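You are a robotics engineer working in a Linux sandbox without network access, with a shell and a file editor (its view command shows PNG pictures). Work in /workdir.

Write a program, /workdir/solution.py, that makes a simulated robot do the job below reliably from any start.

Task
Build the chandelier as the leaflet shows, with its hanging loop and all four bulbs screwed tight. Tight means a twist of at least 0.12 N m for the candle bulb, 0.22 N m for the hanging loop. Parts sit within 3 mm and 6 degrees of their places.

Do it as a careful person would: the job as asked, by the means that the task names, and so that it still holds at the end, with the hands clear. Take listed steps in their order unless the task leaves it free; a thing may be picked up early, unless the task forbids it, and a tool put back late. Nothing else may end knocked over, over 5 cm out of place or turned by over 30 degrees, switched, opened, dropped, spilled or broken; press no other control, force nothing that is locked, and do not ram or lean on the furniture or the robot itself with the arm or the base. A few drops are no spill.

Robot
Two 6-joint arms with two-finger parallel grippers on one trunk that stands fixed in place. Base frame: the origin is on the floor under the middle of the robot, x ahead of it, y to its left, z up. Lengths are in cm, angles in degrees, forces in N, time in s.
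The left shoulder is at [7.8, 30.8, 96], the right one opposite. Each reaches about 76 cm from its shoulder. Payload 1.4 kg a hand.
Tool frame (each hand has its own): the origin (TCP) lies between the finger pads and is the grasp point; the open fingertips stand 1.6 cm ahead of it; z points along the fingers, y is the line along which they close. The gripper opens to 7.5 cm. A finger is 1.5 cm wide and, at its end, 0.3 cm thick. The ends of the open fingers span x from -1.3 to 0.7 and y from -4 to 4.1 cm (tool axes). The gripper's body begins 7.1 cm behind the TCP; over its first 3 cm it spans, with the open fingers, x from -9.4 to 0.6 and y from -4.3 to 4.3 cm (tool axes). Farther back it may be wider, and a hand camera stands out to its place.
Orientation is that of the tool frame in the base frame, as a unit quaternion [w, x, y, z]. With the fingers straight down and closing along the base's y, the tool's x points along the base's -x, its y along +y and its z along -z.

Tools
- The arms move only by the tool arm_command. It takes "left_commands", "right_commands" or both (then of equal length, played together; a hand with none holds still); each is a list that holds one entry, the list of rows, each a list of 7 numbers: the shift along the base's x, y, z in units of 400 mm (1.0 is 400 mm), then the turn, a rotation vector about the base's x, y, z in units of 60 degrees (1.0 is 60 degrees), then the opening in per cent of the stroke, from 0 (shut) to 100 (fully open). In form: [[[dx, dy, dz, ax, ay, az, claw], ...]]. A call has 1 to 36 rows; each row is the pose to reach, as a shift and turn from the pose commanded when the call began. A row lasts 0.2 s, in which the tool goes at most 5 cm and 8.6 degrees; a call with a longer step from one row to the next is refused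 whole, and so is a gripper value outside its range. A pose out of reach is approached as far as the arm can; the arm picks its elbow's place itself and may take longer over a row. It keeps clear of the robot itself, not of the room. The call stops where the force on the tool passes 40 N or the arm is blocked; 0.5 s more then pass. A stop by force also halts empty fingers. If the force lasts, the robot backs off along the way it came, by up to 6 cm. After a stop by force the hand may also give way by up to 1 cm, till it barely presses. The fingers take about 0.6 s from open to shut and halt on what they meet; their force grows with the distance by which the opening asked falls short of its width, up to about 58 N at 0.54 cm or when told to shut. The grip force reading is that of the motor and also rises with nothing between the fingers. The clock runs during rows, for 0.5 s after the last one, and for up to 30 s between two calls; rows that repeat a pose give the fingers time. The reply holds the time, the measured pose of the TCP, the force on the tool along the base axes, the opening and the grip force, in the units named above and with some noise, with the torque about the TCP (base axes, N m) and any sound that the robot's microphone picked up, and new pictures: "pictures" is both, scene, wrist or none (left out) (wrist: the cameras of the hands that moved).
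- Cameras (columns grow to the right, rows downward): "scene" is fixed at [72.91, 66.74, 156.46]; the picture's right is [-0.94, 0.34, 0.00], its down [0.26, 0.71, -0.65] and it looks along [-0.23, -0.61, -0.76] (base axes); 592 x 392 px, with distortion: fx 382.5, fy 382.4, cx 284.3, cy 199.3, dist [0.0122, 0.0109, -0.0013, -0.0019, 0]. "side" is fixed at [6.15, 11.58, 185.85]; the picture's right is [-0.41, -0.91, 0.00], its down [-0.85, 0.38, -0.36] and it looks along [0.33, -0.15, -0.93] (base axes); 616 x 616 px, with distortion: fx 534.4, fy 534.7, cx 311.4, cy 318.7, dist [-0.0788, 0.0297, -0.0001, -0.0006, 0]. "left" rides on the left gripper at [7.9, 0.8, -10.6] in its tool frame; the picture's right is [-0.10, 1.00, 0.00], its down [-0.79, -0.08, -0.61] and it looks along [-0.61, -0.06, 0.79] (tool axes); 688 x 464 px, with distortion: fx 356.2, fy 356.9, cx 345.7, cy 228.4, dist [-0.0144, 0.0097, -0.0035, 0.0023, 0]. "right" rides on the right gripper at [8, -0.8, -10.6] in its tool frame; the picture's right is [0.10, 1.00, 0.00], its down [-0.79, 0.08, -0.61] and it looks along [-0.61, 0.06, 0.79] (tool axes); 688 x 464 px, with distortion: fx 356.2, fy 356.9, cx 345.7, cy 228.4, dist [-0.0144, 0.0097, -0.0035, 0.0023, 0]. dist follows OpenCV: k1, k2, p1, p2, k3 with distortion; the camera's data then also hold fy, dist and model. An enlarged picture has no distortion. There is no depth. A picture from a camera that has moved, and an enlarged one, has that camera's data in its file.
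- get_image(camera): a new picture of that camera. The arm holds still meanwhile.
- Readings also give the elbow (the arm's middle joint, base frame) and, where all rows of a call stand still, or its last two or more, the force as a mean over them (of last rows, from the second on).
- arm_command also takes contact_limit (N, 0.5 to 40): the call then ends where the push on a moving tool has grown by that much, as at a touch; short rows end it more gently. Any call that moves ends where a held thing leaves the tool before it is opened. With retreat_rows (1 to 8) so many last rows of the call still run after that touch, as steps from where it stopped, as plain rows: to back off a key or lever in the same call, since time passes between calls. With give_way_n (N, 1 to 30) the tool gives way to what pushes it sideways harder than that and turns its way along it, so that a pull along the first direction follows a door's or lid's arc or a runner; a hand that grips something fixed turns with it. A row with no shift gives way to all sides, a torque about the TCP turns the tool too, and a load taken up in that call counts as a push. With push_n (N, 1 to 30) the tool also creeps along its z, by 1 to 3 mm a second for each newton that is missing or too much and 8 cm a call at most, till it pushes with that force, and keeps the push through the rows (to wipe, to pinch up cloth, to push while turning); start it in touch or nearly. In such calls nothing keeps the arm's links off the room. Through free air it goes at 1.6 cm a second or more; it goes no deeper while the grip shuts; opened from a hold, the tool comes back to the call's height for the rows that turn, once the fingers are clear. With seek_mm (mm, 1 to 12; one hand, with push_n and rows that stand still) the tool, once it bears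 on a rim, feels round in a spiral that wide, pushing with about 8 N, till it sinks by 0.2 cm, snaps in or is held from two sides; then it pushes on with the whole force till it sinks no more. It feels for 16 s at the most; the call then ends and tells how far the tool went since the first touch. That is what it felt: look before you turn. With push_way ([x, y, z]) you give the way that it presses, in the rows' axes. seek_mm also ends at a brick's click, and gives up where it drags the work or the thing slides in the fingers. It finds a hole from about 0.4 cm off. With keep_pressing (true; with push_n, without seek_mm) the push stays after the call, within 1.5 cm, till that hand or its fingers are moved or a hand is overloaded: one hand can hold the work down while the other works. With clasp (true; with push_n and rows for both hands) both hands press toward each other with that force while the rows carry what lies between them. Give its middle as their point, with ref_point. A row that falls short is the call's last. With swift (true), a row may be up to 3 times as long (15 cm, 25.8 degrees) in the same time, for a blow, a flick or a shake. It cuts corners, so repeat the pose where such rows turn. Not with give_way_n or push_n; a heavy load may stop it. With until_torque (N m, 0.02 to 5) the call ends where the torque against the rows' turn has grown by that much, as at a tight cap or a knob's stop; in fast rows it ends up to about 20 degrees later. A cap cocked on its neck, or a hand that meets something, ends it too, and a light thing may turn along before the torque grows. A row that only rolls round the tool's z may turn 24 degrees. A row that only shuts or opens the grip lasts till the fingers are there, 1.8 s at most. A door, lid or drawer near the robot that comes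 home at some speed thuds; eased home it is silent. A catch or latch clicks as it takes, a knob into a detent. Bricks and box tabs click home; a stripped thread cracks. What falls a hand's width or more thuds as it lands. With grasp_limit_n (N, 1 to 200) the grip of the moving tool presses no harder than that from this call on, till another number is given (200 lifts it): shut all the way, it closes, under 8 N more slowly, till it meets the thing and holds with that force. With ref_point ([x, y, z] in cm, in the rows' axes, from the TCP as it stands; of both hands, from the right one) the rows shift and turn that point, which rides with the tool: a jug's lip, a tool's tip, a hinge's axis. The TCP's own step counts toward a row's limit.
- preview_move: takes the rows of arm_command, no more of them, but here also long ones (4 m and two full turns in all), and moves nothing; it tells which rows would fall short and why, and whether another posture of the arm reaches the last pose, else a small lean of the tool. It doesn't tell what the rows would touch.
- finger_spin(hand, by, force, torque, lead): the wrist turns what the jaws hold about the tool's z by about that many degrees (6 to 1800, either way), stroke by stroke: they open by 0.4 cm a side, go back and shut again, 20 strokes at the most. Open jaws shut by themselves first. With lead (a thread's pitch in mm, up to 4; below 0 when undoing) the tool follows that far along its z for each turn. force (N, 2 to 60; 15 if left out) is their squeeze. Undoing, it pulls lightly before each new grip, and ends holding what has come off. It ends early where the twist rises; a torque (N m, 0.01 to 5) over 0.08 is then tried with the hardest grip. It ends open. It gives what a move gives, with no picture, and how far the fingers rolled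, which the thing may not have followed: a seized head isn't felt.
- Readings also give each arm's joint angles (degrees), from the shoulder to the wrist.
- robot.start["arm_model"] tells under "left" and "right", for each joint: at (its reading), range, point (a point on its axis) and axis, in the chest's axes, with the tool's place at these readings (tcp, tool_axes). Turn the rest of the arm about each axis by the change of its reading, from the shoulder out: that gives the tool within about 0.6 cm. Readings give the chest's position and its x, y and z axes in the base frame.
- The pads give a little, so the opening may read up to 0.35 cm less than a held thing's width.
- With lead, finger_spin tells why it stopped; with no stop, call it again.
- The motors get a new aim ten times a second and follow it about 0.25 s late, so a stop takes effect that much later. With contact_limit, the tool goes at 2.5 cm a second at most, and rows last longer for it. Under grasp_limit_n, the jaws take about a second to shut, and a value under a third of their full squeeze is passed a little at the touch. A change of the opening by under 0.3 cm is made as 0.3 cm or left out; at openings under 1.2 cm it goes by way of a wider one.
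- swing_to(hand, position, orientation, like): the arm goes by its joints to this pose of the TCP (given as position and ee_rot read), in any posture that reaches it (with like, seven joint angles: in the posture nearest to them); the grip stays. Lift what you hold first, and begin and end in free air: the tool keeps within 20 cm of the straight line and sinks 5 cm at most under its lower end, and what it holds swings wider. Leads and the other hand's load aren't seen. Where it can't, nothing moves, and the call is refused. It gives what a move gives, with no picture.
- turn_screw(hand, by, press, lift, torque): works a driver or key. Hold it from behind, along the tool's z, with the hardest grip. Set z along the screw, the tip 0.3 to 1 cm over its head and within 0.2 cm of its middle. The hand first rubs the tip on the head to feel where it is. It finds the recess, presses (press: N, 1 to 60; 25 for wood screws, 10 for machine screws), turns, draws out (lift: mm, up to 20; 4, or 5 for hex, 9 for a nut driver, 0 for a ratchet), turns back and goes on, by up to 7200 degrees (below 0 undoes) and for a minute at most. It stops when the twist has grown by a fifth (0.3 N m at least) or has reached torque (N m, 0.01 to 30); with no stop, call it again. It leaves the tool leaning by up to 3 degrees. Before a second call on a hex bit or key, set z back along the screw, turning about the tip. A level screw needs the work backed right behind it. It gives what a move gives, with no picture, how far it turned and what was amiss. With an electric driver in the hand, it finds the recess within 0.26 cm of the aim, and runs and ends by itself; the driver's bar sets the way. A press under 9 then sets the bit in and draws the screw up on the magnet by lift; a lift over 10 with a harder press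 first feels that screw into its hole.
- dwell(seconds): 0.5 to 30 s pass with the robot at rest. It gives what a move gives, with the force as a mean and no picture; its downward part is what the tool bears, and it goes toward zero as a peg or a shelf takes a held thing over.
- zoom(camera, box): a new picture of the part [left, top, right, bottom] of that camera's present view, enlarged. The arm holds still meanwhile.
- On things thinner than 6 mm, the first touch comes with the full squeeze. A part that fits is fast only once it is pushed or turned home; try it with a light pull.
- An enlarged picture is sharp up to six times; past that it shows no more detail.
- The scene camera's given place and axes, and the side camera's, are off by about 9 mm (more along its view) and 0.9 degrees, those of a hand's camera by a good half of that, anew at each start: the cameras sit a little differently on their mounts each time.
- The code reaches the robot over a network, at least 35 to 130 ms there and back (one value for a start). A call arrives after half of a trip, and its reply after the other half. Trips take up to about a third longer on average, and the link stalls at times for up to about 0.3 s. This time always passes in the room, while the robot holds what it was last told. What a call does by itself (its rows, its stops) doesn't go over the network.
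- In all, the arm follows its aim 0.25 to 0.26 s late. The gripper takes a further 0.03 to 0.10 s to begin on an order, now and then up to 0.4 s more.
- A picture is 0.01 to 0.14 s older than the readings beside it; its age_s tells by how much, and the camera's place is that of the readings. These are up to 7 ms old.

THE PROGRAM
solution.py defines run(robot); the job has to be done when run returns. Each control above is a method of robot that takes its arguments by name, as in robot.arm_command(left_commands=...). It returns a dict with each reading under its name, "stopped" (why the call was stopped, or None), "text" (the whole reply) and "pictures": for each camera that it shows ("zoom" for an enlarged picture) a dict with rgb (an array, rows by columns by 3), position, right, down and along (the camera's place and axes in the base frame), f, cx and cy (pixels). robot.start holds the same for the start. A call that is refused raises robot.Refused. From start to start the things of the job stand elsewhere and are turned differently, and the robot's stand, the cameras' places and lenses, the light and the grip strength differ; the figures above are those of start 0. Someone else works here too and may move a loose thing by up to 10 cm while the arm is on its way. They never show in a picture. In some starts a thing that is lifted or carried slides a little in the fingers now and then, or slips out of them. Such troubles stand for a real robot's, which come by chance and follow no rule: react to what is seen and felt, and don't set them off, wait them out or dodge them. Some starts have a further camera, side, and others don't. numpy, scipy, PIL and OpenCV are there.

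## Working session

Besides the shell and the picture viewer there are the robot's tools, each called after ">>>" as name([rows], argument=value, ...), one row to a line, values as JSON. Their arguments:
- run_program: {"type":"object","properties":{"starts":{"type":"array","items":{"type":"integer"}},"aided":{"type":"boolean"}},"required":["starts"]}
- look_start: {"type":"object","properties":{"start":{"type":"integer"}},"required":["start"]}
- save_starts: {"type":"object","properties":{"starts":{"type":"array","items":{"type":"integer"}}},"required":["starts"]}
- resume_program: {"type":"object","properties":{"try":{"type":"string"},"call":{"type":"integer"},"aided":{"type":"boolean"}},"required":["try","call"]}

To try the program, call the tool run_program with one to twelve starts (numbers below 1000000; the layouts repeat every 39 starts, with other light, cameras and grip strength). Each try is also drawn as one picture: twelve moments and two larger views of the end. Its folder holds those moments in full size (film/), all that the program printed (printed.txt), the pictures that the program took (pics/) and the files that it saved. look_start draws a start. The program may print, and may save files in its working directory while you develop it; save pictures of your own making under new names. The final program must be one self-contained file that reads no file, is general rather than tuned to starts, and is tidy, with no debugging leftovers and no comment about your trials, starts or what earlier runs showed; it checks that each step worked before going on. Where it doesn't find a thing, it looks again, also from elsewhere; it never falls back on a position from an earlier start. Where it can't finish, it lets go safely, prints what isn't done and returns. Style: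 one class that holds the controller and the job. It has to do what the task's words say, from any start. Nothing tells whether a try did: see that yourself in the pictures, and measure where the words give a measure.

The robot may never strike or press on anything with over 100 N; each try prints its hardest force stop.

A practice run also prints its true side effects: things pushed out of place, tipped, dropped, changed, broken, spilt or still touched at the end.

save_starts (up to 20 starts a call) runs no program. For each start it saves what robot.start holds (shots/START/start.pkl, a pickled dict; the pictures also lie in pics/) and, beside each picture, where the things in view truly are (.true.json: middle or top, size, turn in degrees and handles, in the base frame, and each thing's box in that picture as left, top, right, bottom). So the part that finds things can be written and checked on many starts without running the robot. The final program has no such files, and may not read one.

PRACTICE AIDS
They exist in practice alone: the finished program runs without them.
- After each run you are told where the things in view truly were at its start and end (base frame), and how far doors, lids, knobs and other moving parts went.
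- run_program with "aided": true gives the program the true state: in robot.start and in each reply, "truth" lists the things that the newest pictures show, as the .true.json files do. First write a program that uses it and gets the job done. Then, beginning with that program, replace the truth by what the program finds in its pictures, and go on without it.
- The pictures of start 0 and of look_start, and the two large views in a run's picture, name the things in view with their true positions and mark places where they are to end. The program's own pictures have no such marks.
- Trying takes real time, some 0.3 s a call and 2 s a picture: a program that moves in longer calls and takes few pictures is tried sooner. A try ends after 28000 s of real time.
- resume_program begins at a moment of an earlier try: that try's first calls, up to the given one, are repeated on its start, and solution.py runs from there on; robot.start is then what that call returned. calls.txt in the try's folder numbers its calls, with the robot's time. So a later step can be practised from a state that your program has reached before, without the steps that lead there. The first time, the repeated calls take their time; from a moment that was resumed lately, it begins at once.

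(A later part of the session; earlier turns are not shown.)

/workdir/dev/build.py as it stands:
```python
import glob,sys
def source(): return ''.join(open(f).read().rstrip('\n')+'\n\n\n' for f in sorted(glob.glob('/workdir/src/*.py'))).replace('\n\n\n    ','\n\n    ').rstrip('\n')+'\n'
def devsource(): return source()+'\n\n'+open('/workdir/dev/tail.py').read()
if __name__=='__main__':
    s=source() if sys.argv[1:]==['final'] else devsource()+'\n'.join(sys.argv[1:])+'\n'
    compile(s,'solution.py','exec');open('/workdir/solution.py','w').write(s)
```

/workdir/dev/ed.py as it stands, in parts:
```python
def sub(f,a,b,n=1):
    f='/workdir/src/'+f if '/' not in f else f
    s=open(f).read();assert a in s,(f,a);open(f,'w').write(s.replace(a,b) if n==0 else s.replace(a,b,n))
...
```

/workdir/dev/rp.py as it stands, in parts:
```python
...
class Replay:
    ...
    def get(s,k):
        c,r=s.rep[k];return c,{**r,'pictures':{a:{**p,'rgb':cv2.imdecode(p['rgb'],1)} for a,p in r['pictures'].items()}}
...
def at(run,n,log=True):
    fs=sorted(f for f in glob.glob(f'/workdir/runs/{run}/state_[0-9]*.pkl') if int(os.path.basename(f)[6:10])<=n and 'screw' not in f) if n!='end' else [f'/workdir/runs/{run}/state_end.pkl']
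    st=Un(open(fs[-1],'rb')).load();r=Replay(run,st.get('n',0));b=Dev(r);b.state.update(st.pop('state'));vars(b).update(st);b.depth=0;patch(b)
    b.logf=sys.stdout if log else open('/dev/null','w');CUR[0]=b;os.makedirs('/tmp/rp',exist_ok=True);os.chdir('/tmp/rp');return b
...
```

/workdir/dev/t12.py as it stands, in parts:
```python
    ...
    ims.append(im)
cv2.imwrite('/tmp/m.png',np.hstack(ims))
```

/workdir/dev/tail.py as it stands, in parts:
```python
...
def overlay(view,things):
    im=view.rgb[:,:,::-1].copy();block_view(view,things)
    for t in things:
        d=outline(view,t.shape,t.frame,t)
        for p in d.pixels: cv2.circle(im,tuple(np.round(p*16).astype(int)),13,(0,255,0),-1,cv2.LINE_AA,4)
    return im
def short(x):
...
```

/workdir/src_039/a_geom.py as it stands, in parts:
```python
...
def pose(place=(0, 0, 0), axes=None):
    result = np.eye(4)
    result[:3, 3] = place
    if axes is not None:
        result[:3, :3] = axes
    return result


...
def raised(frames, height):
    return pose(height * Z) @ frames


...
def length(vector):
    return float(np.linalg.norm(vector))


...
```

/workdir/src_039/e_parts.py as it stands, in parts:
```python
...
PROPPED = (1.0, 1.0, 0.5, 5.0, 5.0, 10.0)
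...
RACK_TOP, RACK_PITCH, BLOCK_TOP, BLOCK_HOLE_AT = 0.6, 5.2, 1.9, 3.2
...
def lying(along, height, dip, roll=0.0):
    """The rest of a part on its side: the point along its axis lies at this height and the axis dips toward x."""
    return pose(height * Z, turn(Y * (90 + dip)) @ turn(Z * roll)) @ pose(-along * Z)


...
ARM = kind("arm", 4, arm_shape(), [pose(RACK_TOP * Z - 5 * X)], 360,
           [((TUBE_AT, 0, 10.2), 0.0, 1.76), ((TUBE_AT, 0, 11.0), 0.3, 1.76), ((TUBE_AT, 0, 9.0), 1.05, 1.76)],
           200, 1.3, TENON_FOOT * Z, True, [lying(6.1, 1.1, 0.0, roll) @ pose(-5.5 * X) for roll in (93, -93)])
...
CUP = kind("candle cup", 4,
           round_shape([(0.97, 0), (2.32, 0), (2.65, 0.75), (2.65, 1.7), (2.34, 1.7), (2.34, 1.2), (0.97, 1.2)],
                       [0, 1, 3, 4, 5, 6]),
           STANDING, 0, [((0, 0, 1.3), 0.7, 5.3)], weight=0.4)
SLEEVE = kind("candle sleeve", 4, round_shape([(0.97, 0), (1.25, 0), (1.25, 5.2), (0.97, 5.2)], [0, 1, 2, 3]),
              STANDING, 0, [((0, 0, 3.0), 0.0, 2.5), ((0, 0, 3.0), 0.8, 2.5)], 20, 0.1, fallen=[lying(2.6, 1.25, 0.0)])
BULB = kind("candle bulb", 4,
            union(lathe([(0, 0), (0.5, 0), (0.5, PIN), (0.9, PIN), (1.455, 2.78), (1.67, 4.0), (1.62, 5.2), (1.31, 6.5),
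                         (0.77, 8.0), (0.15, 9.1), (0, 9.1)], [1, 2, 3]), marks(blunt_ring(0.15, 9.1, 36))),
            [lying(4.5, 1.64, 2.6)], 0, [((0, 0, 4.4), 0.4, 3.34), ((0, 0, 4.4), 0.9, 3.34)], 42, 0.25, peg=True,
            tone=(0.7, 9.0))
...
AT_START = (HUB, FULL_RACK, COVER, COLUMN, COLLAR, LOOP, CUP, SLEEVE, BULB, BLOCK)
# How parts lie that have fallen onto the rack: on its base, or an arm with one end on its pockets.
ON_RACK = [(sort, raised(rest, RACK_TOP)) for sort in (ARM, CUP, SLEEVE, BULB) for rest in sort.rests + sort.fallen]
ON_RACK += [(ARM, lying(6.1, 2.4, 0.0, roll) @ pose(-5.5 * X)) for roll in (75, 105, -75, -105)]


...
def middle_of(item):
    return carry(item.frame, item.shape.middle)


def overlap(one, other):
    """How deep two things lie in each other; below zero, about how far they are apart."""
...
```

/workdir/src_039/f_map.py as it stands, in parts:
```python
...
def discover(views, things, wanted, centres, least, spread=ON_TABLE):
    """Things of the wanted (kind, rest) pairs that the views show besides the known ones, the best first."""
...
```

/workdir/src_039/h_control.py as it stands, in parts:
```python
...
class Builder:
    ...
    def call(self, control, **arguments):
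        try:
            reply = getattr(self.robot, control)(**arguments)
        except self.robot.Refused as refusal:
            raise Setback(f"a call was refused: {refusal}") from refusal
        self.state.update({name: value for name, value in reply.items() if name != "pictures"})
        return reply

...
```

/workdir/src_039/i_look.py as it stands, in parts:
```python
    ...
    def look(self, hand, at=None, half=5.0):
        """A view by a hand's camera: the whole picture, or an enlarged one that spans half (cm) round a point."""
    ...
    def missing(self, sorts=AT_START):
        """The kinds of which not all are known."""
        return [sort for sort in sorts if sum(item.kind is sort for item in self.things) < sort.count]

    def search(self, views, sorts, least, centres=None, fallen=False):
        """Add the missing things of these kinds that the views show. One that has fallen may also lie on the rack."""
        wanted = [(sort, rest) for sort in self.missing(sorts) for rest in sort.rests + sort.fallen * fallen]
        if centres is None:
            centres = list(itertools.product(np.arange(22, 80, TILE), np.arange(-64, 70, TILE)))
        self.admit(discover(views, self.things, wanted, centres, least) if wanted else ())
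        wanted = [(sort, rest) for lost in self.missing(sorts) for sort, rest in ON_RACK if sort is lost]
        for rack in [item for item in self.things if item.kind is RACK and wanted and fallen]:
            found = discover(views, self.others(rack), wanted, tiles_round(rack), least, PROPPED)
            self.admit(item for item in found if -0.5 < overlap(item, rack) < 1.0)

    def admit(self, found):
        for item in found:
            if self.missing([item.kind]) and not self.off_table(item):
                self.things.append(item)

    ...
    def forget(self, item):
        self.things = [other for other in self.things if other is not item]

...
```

```bash
cd /workdir; cat src/h_control.py; sed -n 1,140p src/j_plan.py
```

```text
# ---------------------------------------------------------------- the job

SURVEY = np.array([(9, 13, 99, 52, 51, 105), (-8, 26, 89, 74, 36, 70), (-23, 29, 73, 77, 51, 99), (-21, 29, 65, 71, 78, 109),
                   (21, 41, 40, 77, 101, 107), (26, 34, 63, 52, 92, -80), (32, -2, 122, 53, 141, -85),
                   (74, 0, 116, 79, 129, -74), (8, -24, 131, 58, 130, -103), (-21, 12, 85, 67, 112, -50)], float)
MARGIN, FLIGHT, HOVER, RAKE = 2.4, 8.5, 2.0, 7.0
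TIPPING, WRIST_DRAG = 7.0, 0.11
# A sweep into a seat at four moments: the share of the tipping, the way ahead and the depth (cm), and the push (N).
SWEEP = ((1.0, 1.0, 0.0, 0.0), (-0.2, 0.1, 0.05, 0.0), (0.2, 0.3, 0.6, 0.7), (0.3, 1.8, 1.0, 0.0))
NO_FORCE = np.zeros(3)


class Setback(Exception):
    """A step has not worked and has to be planned anew."""


class Builder:
    """Controls the two arms and builds the chandelier with them."""

    def __init__(self, robot):
        self.robot, self.state = robot, dict(robot.start)
        self.random = np.random.default_rng(0)
        self.arms = {hand: Record(errors=ERROR_MEAN.copy(), aimed=self.read(hand), sides=np.zeros(6), play=0.0,
                                  opening=self.state[hand + "_opening"], item=None, held=None, gripped=None, source=None,
                                  wary=True, parked=False, clear=0.0, trunk=trunk_for(hand), mounts=[],
                                  lens=view_of(robot.start["pictures"][hand]))
                     for hand in SIDE}
        self.table = Record(near=0.0, right=-56.0, left=56.0, top=TABLE + 14)
        self.things, self.hub, self.site, self.cleared, self.steps = [], None, None, None, leaflet_steps()
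        self.setbacks, self.seats_in_doubt, self.last_taken = 0, False, None

    # ------------------------------------------------------------ moving

    def call(self, control, **arguments):
        try:
            reply = getattr(self.robot, control)(**arguments)
        except self.robot.Refused as refusal:
            raise Setback(f"a call was refused: {refusal}") from refusal
        self.state.update({name: value for name, value in reply.items() if name != "pictures"})
        return reply

    def read(self, hand):
        w, x, y, z = self.state[hand + "_ee_rot"]
        return pose(self.state[hand + "_position"], Rotation.from_quat([x, y, z, w]).as_matrix())

    def joints(self, hand):
        return joints_for(hand, self.read(hand))

    def tool(self, hand):
        return true_tool(hand, self.joints(hand), self.arms[hand].errors, self.arms[hand].play)

    def send(self, hand, tools, **options):
        """Command a list of poses, one a row. Returns why the arm was stopped, if it was."""
        arm = self.arms[hand]
        arm.parked, claw = False, float(np.clip(100 * arm.opening / STROKE, 0, 100))
        for first in range(0, len(tools), 36):
            part = tools[first:first + 36]
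            rows = [[*(gap(tool, arm.aimed) / ([40] * 3 + [60] * 3)).tolist(), claw] for tool in part]
            stopped = self.call("arm_command", **{hand + "_commands": [rows]}, **options)["stopped"]
            arm.aimed = self.read(hand) if stopped or "seek_mm" in options else part[-1]
            if arm.item:
                arm.item.frame = self.tool(hand) @ arm.held
            if stopped:
                return stopped
        return None

    def follow(self, hand, path, force=None, stride=4.7, hold=0, **options):
        """Take the joints along a path, in free air or with the held thing's tip exerting a force (N)."""
        arm, path = self.arms[hand], np.array(path)
        start = last = self.joints(hand)
        sides = []
        for joints in path:
            moving = np.abs(joints - last) > 0.04
            arm.sides, last = np.where(moving, np.sign(joints - last), arm.sides), np.where(moving, joints, last)
            sides.append(arm.sides)
        loads = [(np.zeros(3), NO_FORCE if force is None else force)]
        if arm.item:
            sort = arm.item.kind
            loads = [(carry(arm.held, sort.tip), loads[0][1]), (carry(arm.held, sort.shape.middle), sort.weight * Z)]
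        tools = [arm.aimed]
        for tool in links(hand, joint_commands(hand, path, np.array(sides), loads))[3]:
            step = gap(tool, tools[-1])
            count = int(max(length(step[:3]) / stride, length(step[3:]) / 8.3)) + 1
            tools += [nudge(tools[-1], step * (k + 1) / count) for k in range(count)]
        stopped = self.send(hand, tools[1:] + tools[-1:] * hold, **options)
        slews = np.r_[start[0], path[:-2, 0] if not stopped else (), self.joints(hand)[0]]
        for change in np.diff(slews):
            arm.play = float(np.clip(arm.play + change / arm.errors[14], -1, 1))
        if stopped and not options:
            raise Setback(f"the {hand} arm was stopped: {stopped}")
        if force is None:
            miss = gap(self.read(hand), links(hand, path[-1])[3])
            arm.aimed = nudge(arm.aimed, 0.35 * miss / max(1, length(miss[:3])))
        return stopped

    def readings(self, hand, tools):
        """Joint readings for true tool poses that are passed in this order."""
        arm = self.arms[hand]
        change = readings_for(hand, tools[-1], arm.errors, arm.play)[0] - self.joints(hand)[0]
        path = readings_for(hand, tools, arm.errors, np.sign(change) if abs(change) > 0.1 else arm.play)
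        if joint_room(path).min() < min(-1.5, joint_room(self.joints(hand)) - 0.5):
            raise Setback(f"the {hand} arm cannot reach its aim")
        return path

    def glide(self, hand, goal, pace=1.5, **how):
        """Move the tool straight to a pose, by the pace (cm) a row, and ease it in there."""
        start = self.tool(hand)
        step = gap(goal, start)
        count = int(max(length(step[:3]) / pace, length(step[3:]) / 6)) + 1
        shares = np.r_[1:count, count - np.array([0.45, 0.12, 0])] / count
        return self.follow(hand, self.readings(hand, np.array([nudge(start, step * share) for share in shares])), **how)

    def rise(self, hand, height):
        """Lift the tool straight by the height, or as far as the arm reaches."""
        tools = np.array([raised(self.tool(hand), lift) for lift in np.linspace(height, 0, 12)[:-1]])
        reachable = joint_room(readings_for(hand, tools, self.arms[hand].errors)) > 0
        if reachable.any():
            self.glide(hand, tools[reachable.argmax()])

    def draw_back(self, hand):
        """Rise again to the height from which the hand has come down."""
        height = self.arms[hand].clear - self.tool(hand)[2, 3]
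        if height > 0.6:
            self.rise(hand, height)

    def grip(self, hand, opening, squeeze=200):
        self.arms[hand].opening = min(opening, STROKE)
        self.send(hand, [self.arms[hand].aimed], grasp_limit_n=squeeze)
        return self.state[hand + "_opening"]

    def release(self, hand, opening):
        """Take the strain off the arm and open the fingers."""
        with contextlib.suppress(Setback):
            self.follow(hand, [self.joints(hand)], NO_FORCE, 0.6)
        self.grip(hand, opening)

    def travel(self, hand, goal, opening=None):
        """Take an arm round everything to a pose or posture, with the other arm at rest."""
        arm = self.arms[hand]
        if goal is not PARK:
            self.park(OTHER[hand])
        start = self.joints(hand)
        goal = goal if np.ndim(goal) == 1 else self.readings(hand, goal[None])[0]
        now = self.state[hand + "_opening"]
        opening = arm.opening if opening is None else min(opening, STROKE)
        balls = [hand_balls(now)] + ([hand_balls(opening)[:-len(BODY_BALLS)]] if abs(opening - now) > 0.5 and not arm.item else [])
        if arm.item:
            skin = carry(arm.held, arm.item.shape.skin)
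            balls[1:] = [np.c_[skin, np.full(len(skin), 0.2)]]
        balls, obstacles, ends = np.vstack(balls), self.others(arm.item), np.array([start, goal])
        at_ends, places = self.rooms(hand, ends, balls, obstacles), links(hand, ends)[3][:, :3, 3]
        margins = np.r_[FLIGHT, np.full(at_ends.shape[1] - 1, MARGIN)]

        def free(joints, care):
            """The room that is needed grows with the distance from either end, and a load stays over the table."""
            tcp = links(hand, joints)[3][:, :3, 3]
            away = np.linalg.norm(tcp[:, None] - places, axis=2)[..., None]
            needed = np.minimum(at_ends, 0.7 * at_ends) - 0.1 + margins * care ** 2 * away / 20
            over_table = tcp[:, 0] > min(self.table.near + 5, places[:, 0].min() - 3) if arm.item else True
            return (self.rooms(hand, joints, balls, obstacles) > np.minimum(needed.min(1), care * margins)).all(1) & over_table

        for care in (1.0, 0.7, 0.4):
            way = find_way(hand, start, goal, functools.partial(free, care=care), self.random)
            if way:
                break
        else:
            raise Setback(f"there is no free way for the {hand} arm")
        path = np.vstack([joint_steps(hand, one, other, 1.0) for one, other in zip([start] + way, way)])
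        chosen = [0]
        while chosen[-1] < len(path) - 1:
            chosen.append(min(chosen[-1] + int(np.clip(min(chosen[-1] + 2, len(path) - chosen[-1]) / 2, 1, 4)), len(path) - 1))
        arm.opening, arm.clear = opening, 0.0
        self.follow(hand, path[chosen])
        arm.clear = self.tool(hand)[2, 3]

    def park(self, hand):
        if not self.arms[hand].parked:
            self.travel(hand, PARK)
            self.arms[hand].parked = True
    # ------------------------------------------------------------ planning

    def rooms(self, hand, joints, tool_balls, obstacles):
        """For each posture, the room that the arm has to the table's top, to its ends and to each obstacle."""
        arm, table = self.arms[hand], self.table
        centres, radii = arm_balls(hand, joints, arm.errors, tool_balls)
        ends = np.minimum(centres[..., 1] - table.right, table.left - centres[..., 1]) + 1.5
        return np.c_[(centres[..., 2] - table.top - radii).min(1), (ends - radii).min(1),
                     clearances(centres, radii, [arm.trunk, *obstacles])]

    def stand_costs(self, hand, tools, lifts, opening, obstacles, least=0.3, costs=0.0):
        """What it costs the hand to be at each pose, at each of the lifts above it: infinite where it cannot."""
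        costs = np.broadcast_to(costs, tools.shape[:-2]).astype(float).ravel()
        flat, balls = tools.reshape(-1, 4, 4), hand_balls(min(opening, STROKE))
        postures = np.zeros((len(lifts), len(flat), 6))
        for lift, joints in zip(lifts, postures):
            some = np.isfinite(costs)
            joints[some] = readings_for(hand, raised(flat[some], lift), self.arms[hand].errors)
            room = joint_room(joints[some])
            costs[some] += np.where(room > 2, 3 * np.exp(-np.abs(room) / 7) / len(lifts), np.inf)
        for joints in postures:
            some = np.isfinite(costs)
            if some.any():
                rooms = self.rooms(hand, joints[some], balls, obstacles) - least
                rooms[:, 0] += 0.2
                crowding = np.exp(-np.abs(rooms) / 0.6) @ np.r_[1.0, np.full(rooms.shape[1] - 1, 3.0)]
                costs[some] += np.where(rooms.min(1) > 0, crowding, np.inf)
        return costs.reshape(tools.shape[:-2])

    def pick_costs(self, hand, item, frames, obstacles, graze=False):
        """For a thing at each of these poses: the cost of each grasp, and the opening that it takes.

        If told to, or where no grasp is clear, the fingers may graze other things, the more so after setbacks."""
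        grasps = grasps_of(item.kind)
        tools = frames[..., None, None, None, :, :] @ grasps.tools
        steep = np.where(tools[..., 2, 2] < -0.5, grasps.costs, np.inf)
        costs, openings, width = np.full(steep.shape, np.inf), np.zeros(steep.shape), girth(item.kind, item.frame)
        grazing = np.r_[-0.15, -0.15, 0.3, np.full(len(obstacles), -0.15 * min(1 + self.setbacks, 5))]
        for extra, least, penalty in ((2.4, 0.3, 0.0), (1.1, 0.3, 1.0), (0.6, grazing, 8.0)):
            open_to = np.where(costs > penalty + 1.5, steep + penalty, np.inf)
            if penalty < 2 or graze or costs.min() > penalty:
                these = self.stand_costs(hand, tools, (0, hover_over(item)), width + extra, obstacles, least, open_to)
                costs, openings = np.minimum(costs, these), np.where(these < costs, width + extra, openings)
        return costs, openings

    def ease(self, item, obstacles):
        """The cost of the best grasp of a thing by either hand."""
        return min(self.pick_costs(hand, item, item.frame, obstacles)[0].min() for hand in SIDE)

    def seat_costs(self, hand, place, frame, obstacles):
        """For a seat at this pose and each grasp: the cost, the drop, and the yaw by which the part is turned there."""
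        grasps = grasps_of(place.kind)
        tools, opening = frame @ grasps.tools, girth(place.kind, frame) + 1.2
        sensible = np.isfinite(grasps.costs).any(-1, keepdims=True) & (np.abs(TILTS[:, None]) <= 90)
        above = self.stand_costs(hand, tools, [place.mouth + HOVER], opening, obstacles, costs=np.where(sensible, 0, np.inf))
        costs = np.array([self.stand_costs(hand, tools, [drop], opening, obstacles, costs=above) + 0.25 * drop
                          for drop in place.drops])
        costs, drops = costs.min(0), np.array(place.drops)[costs.argmin(0)]
        if place.kind is ARM:
            return costs, drops, np.zeros(costs.shape)
        best = np.broadcast_to(costs.argmin(-1)[..., None], costs.shape)
        return np.take_along_axis(costs, best, -1), np.take_along_axis(drops, best, -1), YAWS[best] - YAWS

    def others(self, item):
        return [other for other in self.things if other is not item]

    def seat_pose(self, place, site=None):
        """Where a seat is, or would be with the hub at a site."""
        if site is None:
            return self.base_of(place).frame @ place.frame
        return (site @ place.base.frame if place.base else site) @ place.frame

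    def built(self, site, sort=None):
        """The chandelier at a site as it stands when the turn of this kind has come."""
        steps = itertools.takewhile(lambda step: step[0].kind is not sort, self.steps)
        return [thing(HUB, site)] + [thing(place.kind, self.seat_pose(place, site)) for step in steps for place in step]

    def choose(self, items, places):
        """The best way to bring one of these parts to one of these empty seats, such that the others stay possible."""
        sort = places[0].kind
        plans = [[Record(cost=np.inf, item=item, seat=place) for place in places] for item in items]
        for hand in SIDE:
            picks = [self.pick_costs(hand, item, item.frame, self.others(item)) for item in items]
            fixed = [item for item in self.things if item.kind is not sort or item.seat]
            for column, place in enumerate(places if any(np.isfinite(pick[0]).any() for pick in picks) else ()):
                costs, drops, yaws = self.seat_costs(hand, place, self.seat_pose(place), fixed)
                for row, (pick, openings) in enumerate(picks):
                    total = pick + costs + 0.3 * self.arms[hand].parked + (items[row].seat.effort if items[row].seat else 0)
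                    total += self.setbacks * (self.random.uniform(0, 1.5, len(YAWS)) + self.random.uniform())
                    best, plan = np.unravel_index(total.argmin(), total.shape), plans[row][column]
                    if total[best] < plan.cost:
                        vars(plan).update(cost=total[best], hand=hand, grasp=grasps_of(sort).tools[best],
                                          opening=openings[best], drop=drops[best], yaw=yaws[best])
        pairs = zip(*linear_sum_assignment([[min(plan.cost, 40) for plan in row] for row in plans]))
        return min((plans[row][column] for row, column in pairs), key=lambda plan: plan.cost)

    def choose_spot(self, item, places, site, reserved=()):
        """The best way to set a part down elsewhere, from where it can be brought to one of the seats."""
        sort, grasps = item.kind, grasps_of(item.kind)
        later = [other for other in self.others(item) if other is not self.hub and not other.seat] + self.built(site, sort)
        around = later + self.group()
        fixed = [other for other in later if other.kind is not sort]
        picks = {hand: self.pick_costs(hand, item, item.frame, self.others(item)) for hand in SIDE}
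        usable = {hand: np.min([self.seat_costs(hand, place, self.seat_pose(place, site), fixed)[0] for place in places], 0)
                  for hand in SIDE}
        hands = [hand for hand in SIDE if np.isfinite(picks[hand][0]).any()]
        rest = min(sort.rests + sort.fallen, key=lambda rest: length((rest - item.frame)[2, :3] * (0.1, 0.1, 1)))
        turns = about(2, [0.0] if is_round(sort, rest) else YAWS)
        grid = np.mgrid[self.table.near + 7:62:2.0, self.table.right + 9:self.table.left - 9:2.0].reshape(2, -1).T
        grid = np.c_[grid, np.full(len(grid), TABLE)]
        size = min(np.linalg.norm(carry(rest, sort.shape.skin)[:, :2], axis=1).max(), FIELD_REACH - 2)
        room = clearances(grid[:, None] + 2 * Z, np.array([size]), [*around, *reserved, *self.built(site)]).min(1)
        reach = {hand: np.linalg.norm(grid - foot(hand) * (1, 1, 0) - TABLE * Z, axis=1) for hand in SIDE}
        worth = np.where(room > 1.2, 4 * np.exp(-np.abs(room) / 2), np.inf) + np.linalg.norm(grid - middle_of(item), axis=1) / 40
        for some in (hands, [hand for hand in SIDE if np.isfinite(usable[hand]).any()]):
            worth += np.min([((reach[hand] - 38) / 14) ** 4 for hand in some] or [np.inf], 0)
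        best = Record(cost=np.inf)
        for count in range(24):
            spot = worth.argmin()
            if np.isinf(worth[spot]) or best.cost < 6 + count / 2 and count > 3:
                break
            frames = poses(grid[spot], turns) @ rest
            there = {hand: self.pick_costs(hand, item, frames, around, 8 < picks[hand][0].min() < np.inf)[0] for hand in SIDE}
            onward = np.min([(there[hand] + usable[hand]).reshape(len(frames), -1).min(1) for hand in SIDE], 0)
            for hand in hands:
                put = there[hand] if sort.period else there[hand].min(-1, keepdims=True)
                total = picks[hand][0] + put + np.minimum(onward, 30)[:, None, None, None] + worth[spot]
                index = np.unravel_index(total.argmin(), total.shape)
                if total[index] < best.cost:
                    spin = 0 if sort.period else YAWS[there[hand][index[:3]].argmin()] - YAWS[index[3]]
                    best = Record(cost=total[index], item=item, hand=hand, grasp=grasps.tools[index[1:]],
                                  opening=picks[hand][1][index[1:]], holder=None,
                                  goal=frames[index[0]] @ pose(axes=turn(Z * spin)))
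            worth[np.linalg.norm(grid - grid[spot], axis=1) < 5] = np.inf
        return best

    def choose_lookout(self, hand, place, over, ahead):
        """Where, near its pose over a seat, the hand's camera sees most of that seat past the held part."""
        arm, aside = self.arms[hand], np.cross(Z, ahead)
        others, mount = self.others(arm.item), nudge(MOUNT[hand], arm.errors[15:])
```

```bash
cd /workdir/dev; ls ../runs/040_start362/film | head -20; PYTHONPATH=$PYTHONPATH:. python - <<'E'
from rp import *
ims=[]
for run,ns in (('040_start362',range(114,127)),('040_start364',range(114,122)),('040_start365',range(89,97)),('040_start367',range(170,176))):
    r=Replay(run,0);k=0
    for n in ns:
        c,rep=r.get(n)
        if rep['pictures'] and k<3:
            im=list(rep['pictures'].values())[0]['rgb'][:,:,::-1].copy();cv2.putText(im,f'{run[-3:]} {n}',(10,30),0,1,(0,0,255),2);ims.append(im);k+=1
    while k<3: ims.append(ims[-1]*0);k+=1
cv2.imwrite('/tmp/m.png',np.vstack([np.hstack([cv2.resize(i,(600,405)) for i in ims[3*j:3*j+3]]) for j in range(4)]))
E
```

```text
00_0s.png
01_38s.png
02_86s.png
03_158s.png
04_237s.png
05_340s.png
06_535s.png
07_741s.png
08_979s.png
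09_1154s.png
10_1362s.png
11_1565s.png
```

View /tmp/m.png

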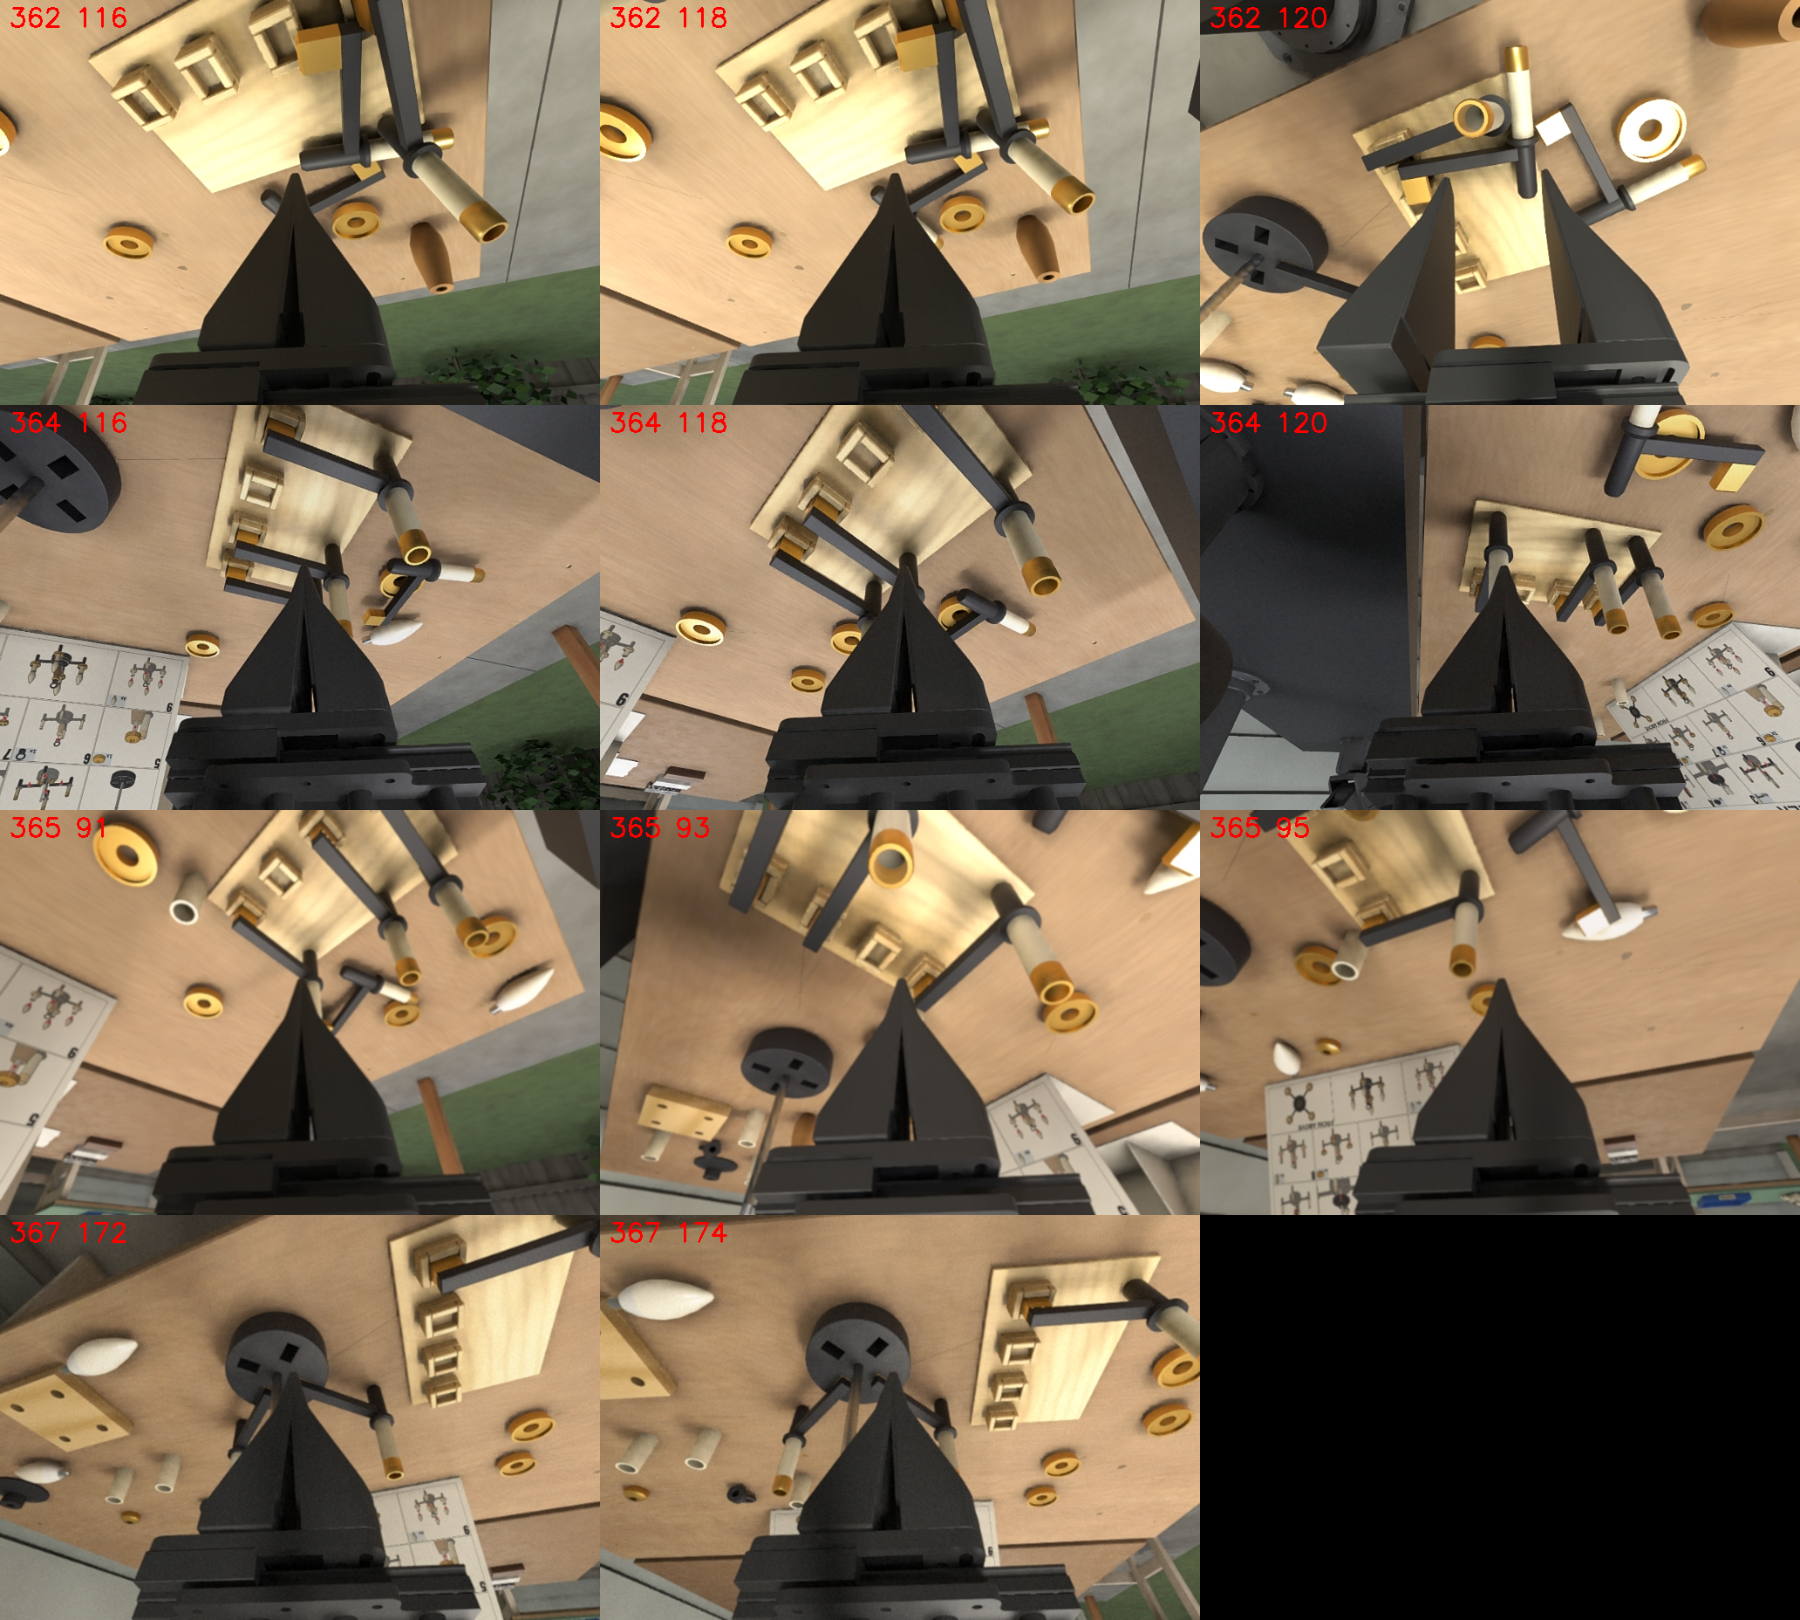

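```bash
cd /workdir/dev; PYTHONPATH=/workdir/dev:$PYTHONPATH python - <<'E'
from ed import *
sub('e_parts.py','''# How parts lie that have fallen onto the rack: on its base, or an arm with one end on its pockets.
ON_RACK = [(sort, raised(rest, RACK_TOP)) for sort in (ARM, CUP, SLEEVE, BULB) for rest in sort.rests + sort.fallen]
ON_RACK += [(ARM, lying(6.1, 2.4, 0.0, roll) @ pose(-5.5 * X)) for roll in (75, 105, -75, -105)]
''','''# How fallen parts lie on other things: an arm with one end propped up, or a part on the rack's base.
ASLANT = [(ARM, lying(6.1, 2.4, 0.0, roll) @ pose(-5.5 * X)) for roll in (75, 105, -75, -105)]
ON_RACK = [(sort, raised(rest, RACK_TOP)) for sort in (ARM, CUP, SLEEVE, BULB) for rest in sort.rests + sort.fallen] + ASLANT
''')
sub('i_look.py','''One that has fallen may also lie on the rack."""''','''One that has fallen may also lie on another."""''')
sub('i_look.py','''            self.admit(item for item in found if -0.5 < overlap(item, rack) < 1.0)
''','''            self.admit(item for item in found if -0.5 < overlap(item, rack) < 1.0)
        if fallen and any(sort is ARM for sort in self.missing(sorts)):
            self.admit(discover(views, self.things, ASLANT, centres, least, PROPPED))
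''')
E
cat > /tmp/t1.py <<'E'
import sys
from rp import *
run,n=sys.argv[1],int(sys.argv[2])
b=at(run,n,False)
b.robot.n=n
b.state.update({k:v for k,v in b.robot.get(n)[1].items() if k!='pictures'})
arms=[t for t in b.things if t.kind is ARM]
print([short(t) for t in arms])
b.forget(min(arms,key=lambda t:length(middle_of(t)[:2]-np.array(eval(sys.argv[3])))))
views=[];ims=[]
for k in range(n+1,n+44):
    c,rep=b.robot.get(k)
    if c!='get_image': continue
    hand=list(rep['pictures'])[0]
    b.robot.n=k-2;b.call('arm_command');v=b.look(hand)
    t0=time.process_time();views=views[-1:]+[v]
    keep=list(b.things)
    b.search([v],[ARM],0.48,fallen=True)
    new=[t for t in b.things if not any(t is o for o in keep)]
    print(k,hand,[(short(t),short(t.frame),round(t.rating,2),round(t.sightings,2)) for t in new],round(time.process_time()-t0,1),flush=True)
    if new: ims.append(overlay(v,new))
    b.things=keep
if ims: cv2.imwrite(f'/tmp/o{run[-3:]}.png',np.hstack(ims[:3]))
E
(PYTHONPATH=$PYTHONPATH:. python /tmp/t1.py 040_start364 114 "(28.7,16.1)" > /tmp/a.txt 2>&1 &  PYTHONPATH=$PYTHONPATH:. python /tmp/t1.py 040_start365 89 "(33.7,35.7)" > /tmp/b.txt 2>&1; wait); cat /tmp/a.txt /tmp/b.txt
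```

```text
['arm@[39.02 16.08 80.71]', 'arm@[33.82 16.08 80.71]', 'arm@[23.42 16.09 80.71]', 'arm@[28.58 15.9  80.71]']
116 left [] 6.7
118 left [] 4.6
120 left [] 3.7
122 left [] 3.9
124 left [] 4.3
126 left [] 2.3
128 left [] 2.1
130 left [] 2.5
132 left [] 2.1
134 left [] 2.1
137 right [] 3.1
139 right [] 3.5
142 left [] 1.7
145 right [] 1.0
147 right [] 2.2
149 right [] 2.9
151 right [] 2.1
153 right [] 2.2
155 right [] 1.8
157 right [] 1.4
['arm@[38.62 35.95 80.7 ]', 'arm@[33.42 35.96 80.7 ]', 'arm@[28.22 35.97 80.7 ]', 'arm@[23.02 35.98 80.7 ]']
91 left [] 5.5
93 left [] 3.2
95 left [] 3.9
97 left [] 3.4
99 left [] 3.2
101 left [] 4.4
103 left [] 2.3
105 left [] 2.0
107 left [] 1.9
109 left [] 2.5
111 left [] 2.2
113 left [] 1.7
115 left [] 1.5
117 left [] 1.2
120 right [] 3.0
122 right [] 2.1
124 right [] 2.6
126 right [] 1.9
128 right [] 1.3
130 right [] 1.7
```

```bash
cd /workdir/dev; PYTHONPATH=$PYTHONPATH:. python - <<'E'
from rp import *
ims=[]
for run,ns in (('040_start364',range(115,136)),('040_start365',range(90,112))):
    r=Replay(run,0);k=0
    for n in ns:
        c,rep=r.get(n)
        if rep['pictures'] and k<8:
            im=list(rep['pictures'].values())[0]['rgb'][:,:,::-1].copy();cv2.putText(im,f'{run[-3:]} {n}',(10,30),0,1,(0,0,255),2);ims.append(im);k+=1
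cv2.imwrite('/tmp/m.png',np.vstack([np.hstack([cv2.resize(i,(480,324)) for i in ims[4*j:4*j+4]]) for j in range(4)]))
E
cat ../src/c_see.py | sed -n 95,215p
```

```text
    """For each pixel of the shrunken picture: how clear an edge it has, and its direction as a doubled angle."""
    key = ("edges", shrink)
    if key not in view.maps:
        image = tones(view)
        if shrink > 1:
            image = cv2.resize(image, None, fx=1 / shrink, fy=1 / shrink, interpolation=cv2.INTER_AREA)
        dx, dy = (cv2.Sobel(image, cv2.CV_32F, k, 1 - k) / 8 / (image[..., :1] + 40) for k in (1, 0))
        xx, xy, yy = (cv2.transform(product, np.ones((1, 3))) for product in (dx * dx, dx * dy, dy * dy))
        clear = 1 / (xx + yy + 0.025 ** 2)
        view.maps[key] = np.dstack([(xx + yy) * clear, (xx - yy) * clear, 2 * xy * clear, np.ones_like(xx)])
    return view.maps[key]


def match(field, shrink, pixels, across):
    """How well edges with these normals agree with an edge field at the pixels, and whether they are in sight."""
    clear, cosine, sine, seen = cv2.split(sample(field, (pixels + 0.5) / shrink - 0.5, cv2.BORDER_CONSTANT))
    x, y = across.astype(np.float32).T
    agree = 0.5 + 0.5 * (cosine * (x * x - y * y) + sine * (2 * x * y)) / (clear + 1e-6)
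    agree *= agree
    return clear * (agree * agree - 0.27) / 0.73, seen


def support(view, drawn):
    """How well the picture bears out an outline, from about 0 to 1."""
    if len(drawn.pixels) < 6:
        return 0.0
    shrink = max(1, int(drawn.scale / 16))
    return float(match(edge_field(view, shrink), shrink, drawn.pixels[None], drawn.across)[0].mean())


def slide(view, drawn, reach, shrink):
    """The shift in pixels that lays the drawn edges best on the picture's, and how well."""
    count = int(np.ceil(reach / shrink))
    shifts = np.mgrid[-count:count + 1, -count:count + 1].reshape(2, -1).T.astype(np.float32)
    some = np.linspace(0, len(drawn.pixels) - 1, min(len(drawn.pixels), 200)).astype(int)
    pixels = drawn.pixels[some].astype(np.float32) + shifts[:, None] * shrink
    score = match(edge_field(view, shrink), shrink, pixels, drawn.across[some])[0].mean(1)
    score *= 1 - 0.2 * (shifts ** 2).sum(1) / count ** 2
    return shifts[score.argmax()] * float(shrink), float(score.max())


def leverage(view, points, across, pivot):
    """How far the samples move along their normals (pixels) for a nudge about the pivot."""
    local = carry(inverse(view.frame), points)
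    pull = np.c_[across, -(across * local[:, :2]).sum(1) / local[:, 2]] * (view.f / local[:, 2:])
    pull = pull @ view.frame[:3, :3].T
    return np.c_[pull, np.radians(np.cross(points - pivot, pull))]


def fit(views, shape, frame, spread, reaches=FINE, own=None, pivot=None, play=0.0):
    """Nudge a shape about a pivot, within the spread of each coordinate, till its outline lies on the views' edges.

    With play (cm) it is first slid that far over the first view."""
    centre = pose(shape.middle if pivot is None else pivot)
    prior, start = np.diag(np.array(spread, float) ** -2), frame @ centre
    for stage, reach in enumerate((0.1,) * bool(play) + tuple(reaches)):
        sliding = play > 0 and stage == 0
        pivot = frame @ centre
        stiffness, pull = prior.copy(), -prior @ gap(pivot, start)
        for view in views[:1] if sliding else views:
            drawn = outline(view, shape, frame, own)
            if len(drawn.pixels) >= 6:
                pixels = max(1.5, reach * drawn.scale)
                lever = leverage(view, carry(frame, drawn.points), drawn.across, pivot[:3, 3])
                if sliding:
                    shift = slide(view, drawn, play * drawn.scale, 1 + int(drawn.scale * max(0.07, play / 40)))[0]
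                    offset, weight, lever[:, 3:] = drawn.across @ shift, 1.0, 0.0
                else:
                    offset, weight = snap(view, drawn, pixels)
                weighted = lever.T * weight * min(1, 12 / reach / len(lever)) / (0.8 * pixels) ** 2
                stiffness, pull = stiffness + weighted @ lever, pull + weighted @ offset
        frame = nudge(pivot, np.linalg.solve(stiffness, pull)) @ inverse(centre)
    return frame


def rating_of(views, shape, frame, own=None):
    """The support for a shape at a pose over the views, and how many whole outlines of it they show."""
    drawings = [outline(view, shape, frame, own) for view in views]
    shares = sum(drawn.share for drawn in drawings)
    return sum(support(view, drawn) * drawn.share for view, drawn in zip(views, drawings)) / max(shares, 1e-3), shares


def best_fit(views, shape, frames, spread, reaches=FINE, own=None, **how):
    """The best of the fits that begin at these poses, with its rating and the outlines in sight."""
    fits = [fit(views, shape, frame, spread, reaches, own, **how) for frame in frames]
    return max(((frame, *rating_of(views, shape, frame, own)) for frame in fits),
               key=lambda result: result[1] * min(result[2], 0.8) ** 0.3)


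def aspect(shape, eye):
    """A few samples of the shape's outline as seen from about this direction."""
    key = tuple(np.floor(unit(eye - shape.middle) * 6) + 0.5)
    if key not in shape.aspects:
        points, normals, valid = contour(shape, shape.middle + unit(key) * max(40, 2 * shape.radius))
        some = np.flatnonzero(valid)
        some = some[np.linspace(0, len(some) - 1, min(len(some), 48)).astype(int)]
        shape.aspects[key] = np.array([points[some], normals[some]], np.float32)
    return shape.aspects[key]


def evidence(view, field, shrink, shape, frame, shifts):
    """For each shift of a shape's pose: the support in an edge field and the share of its outline in sight."""
    points, normals = aspect(shape, carry(inverse(frame), view.frame[:3, 3]))
    seen = inverse(view.frame) @ frame
    local, moves = carry(seen, points).astype(np.float32), (shifts @ view.frame[:3, :3]).astype(np.float32)
    zoom = np.float32(view.f) / np.maximum(local[:, 2] + moves[:, 2:], 1)
    pixels = np.dstack([(local[:, k] + moves[:, k:k + 1]) * zoom + np.float32(view.centre[k]) for k in (0, 1)])
    value, sight = match(field, shrink, pixels, unit((normals @ seen[:3, :3].T)[:, :2]))
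    return value.mean(1), sight.mean(1)


def wood(view):
    """For each pixel of the picture shrunk by four, whether it has the warm colour of the table."""
    if "wood" not in view.maps:
        red, _, blue = cv2.split(cv2.resize(view.rgb, None, fx=0.25, fy=0.25, interpolation=cv2.INTER_AREA) + 1e-3)
        warmth = (red - blue) / red * (red > 45)
        warm = warmth[warmth > 0.25]
        view.maps["wood"] = (warmth > (np.median(warm) - 0.12 if len(warm) else 0.25)).astype(np.float32)
    return view.maps["wood"]
```

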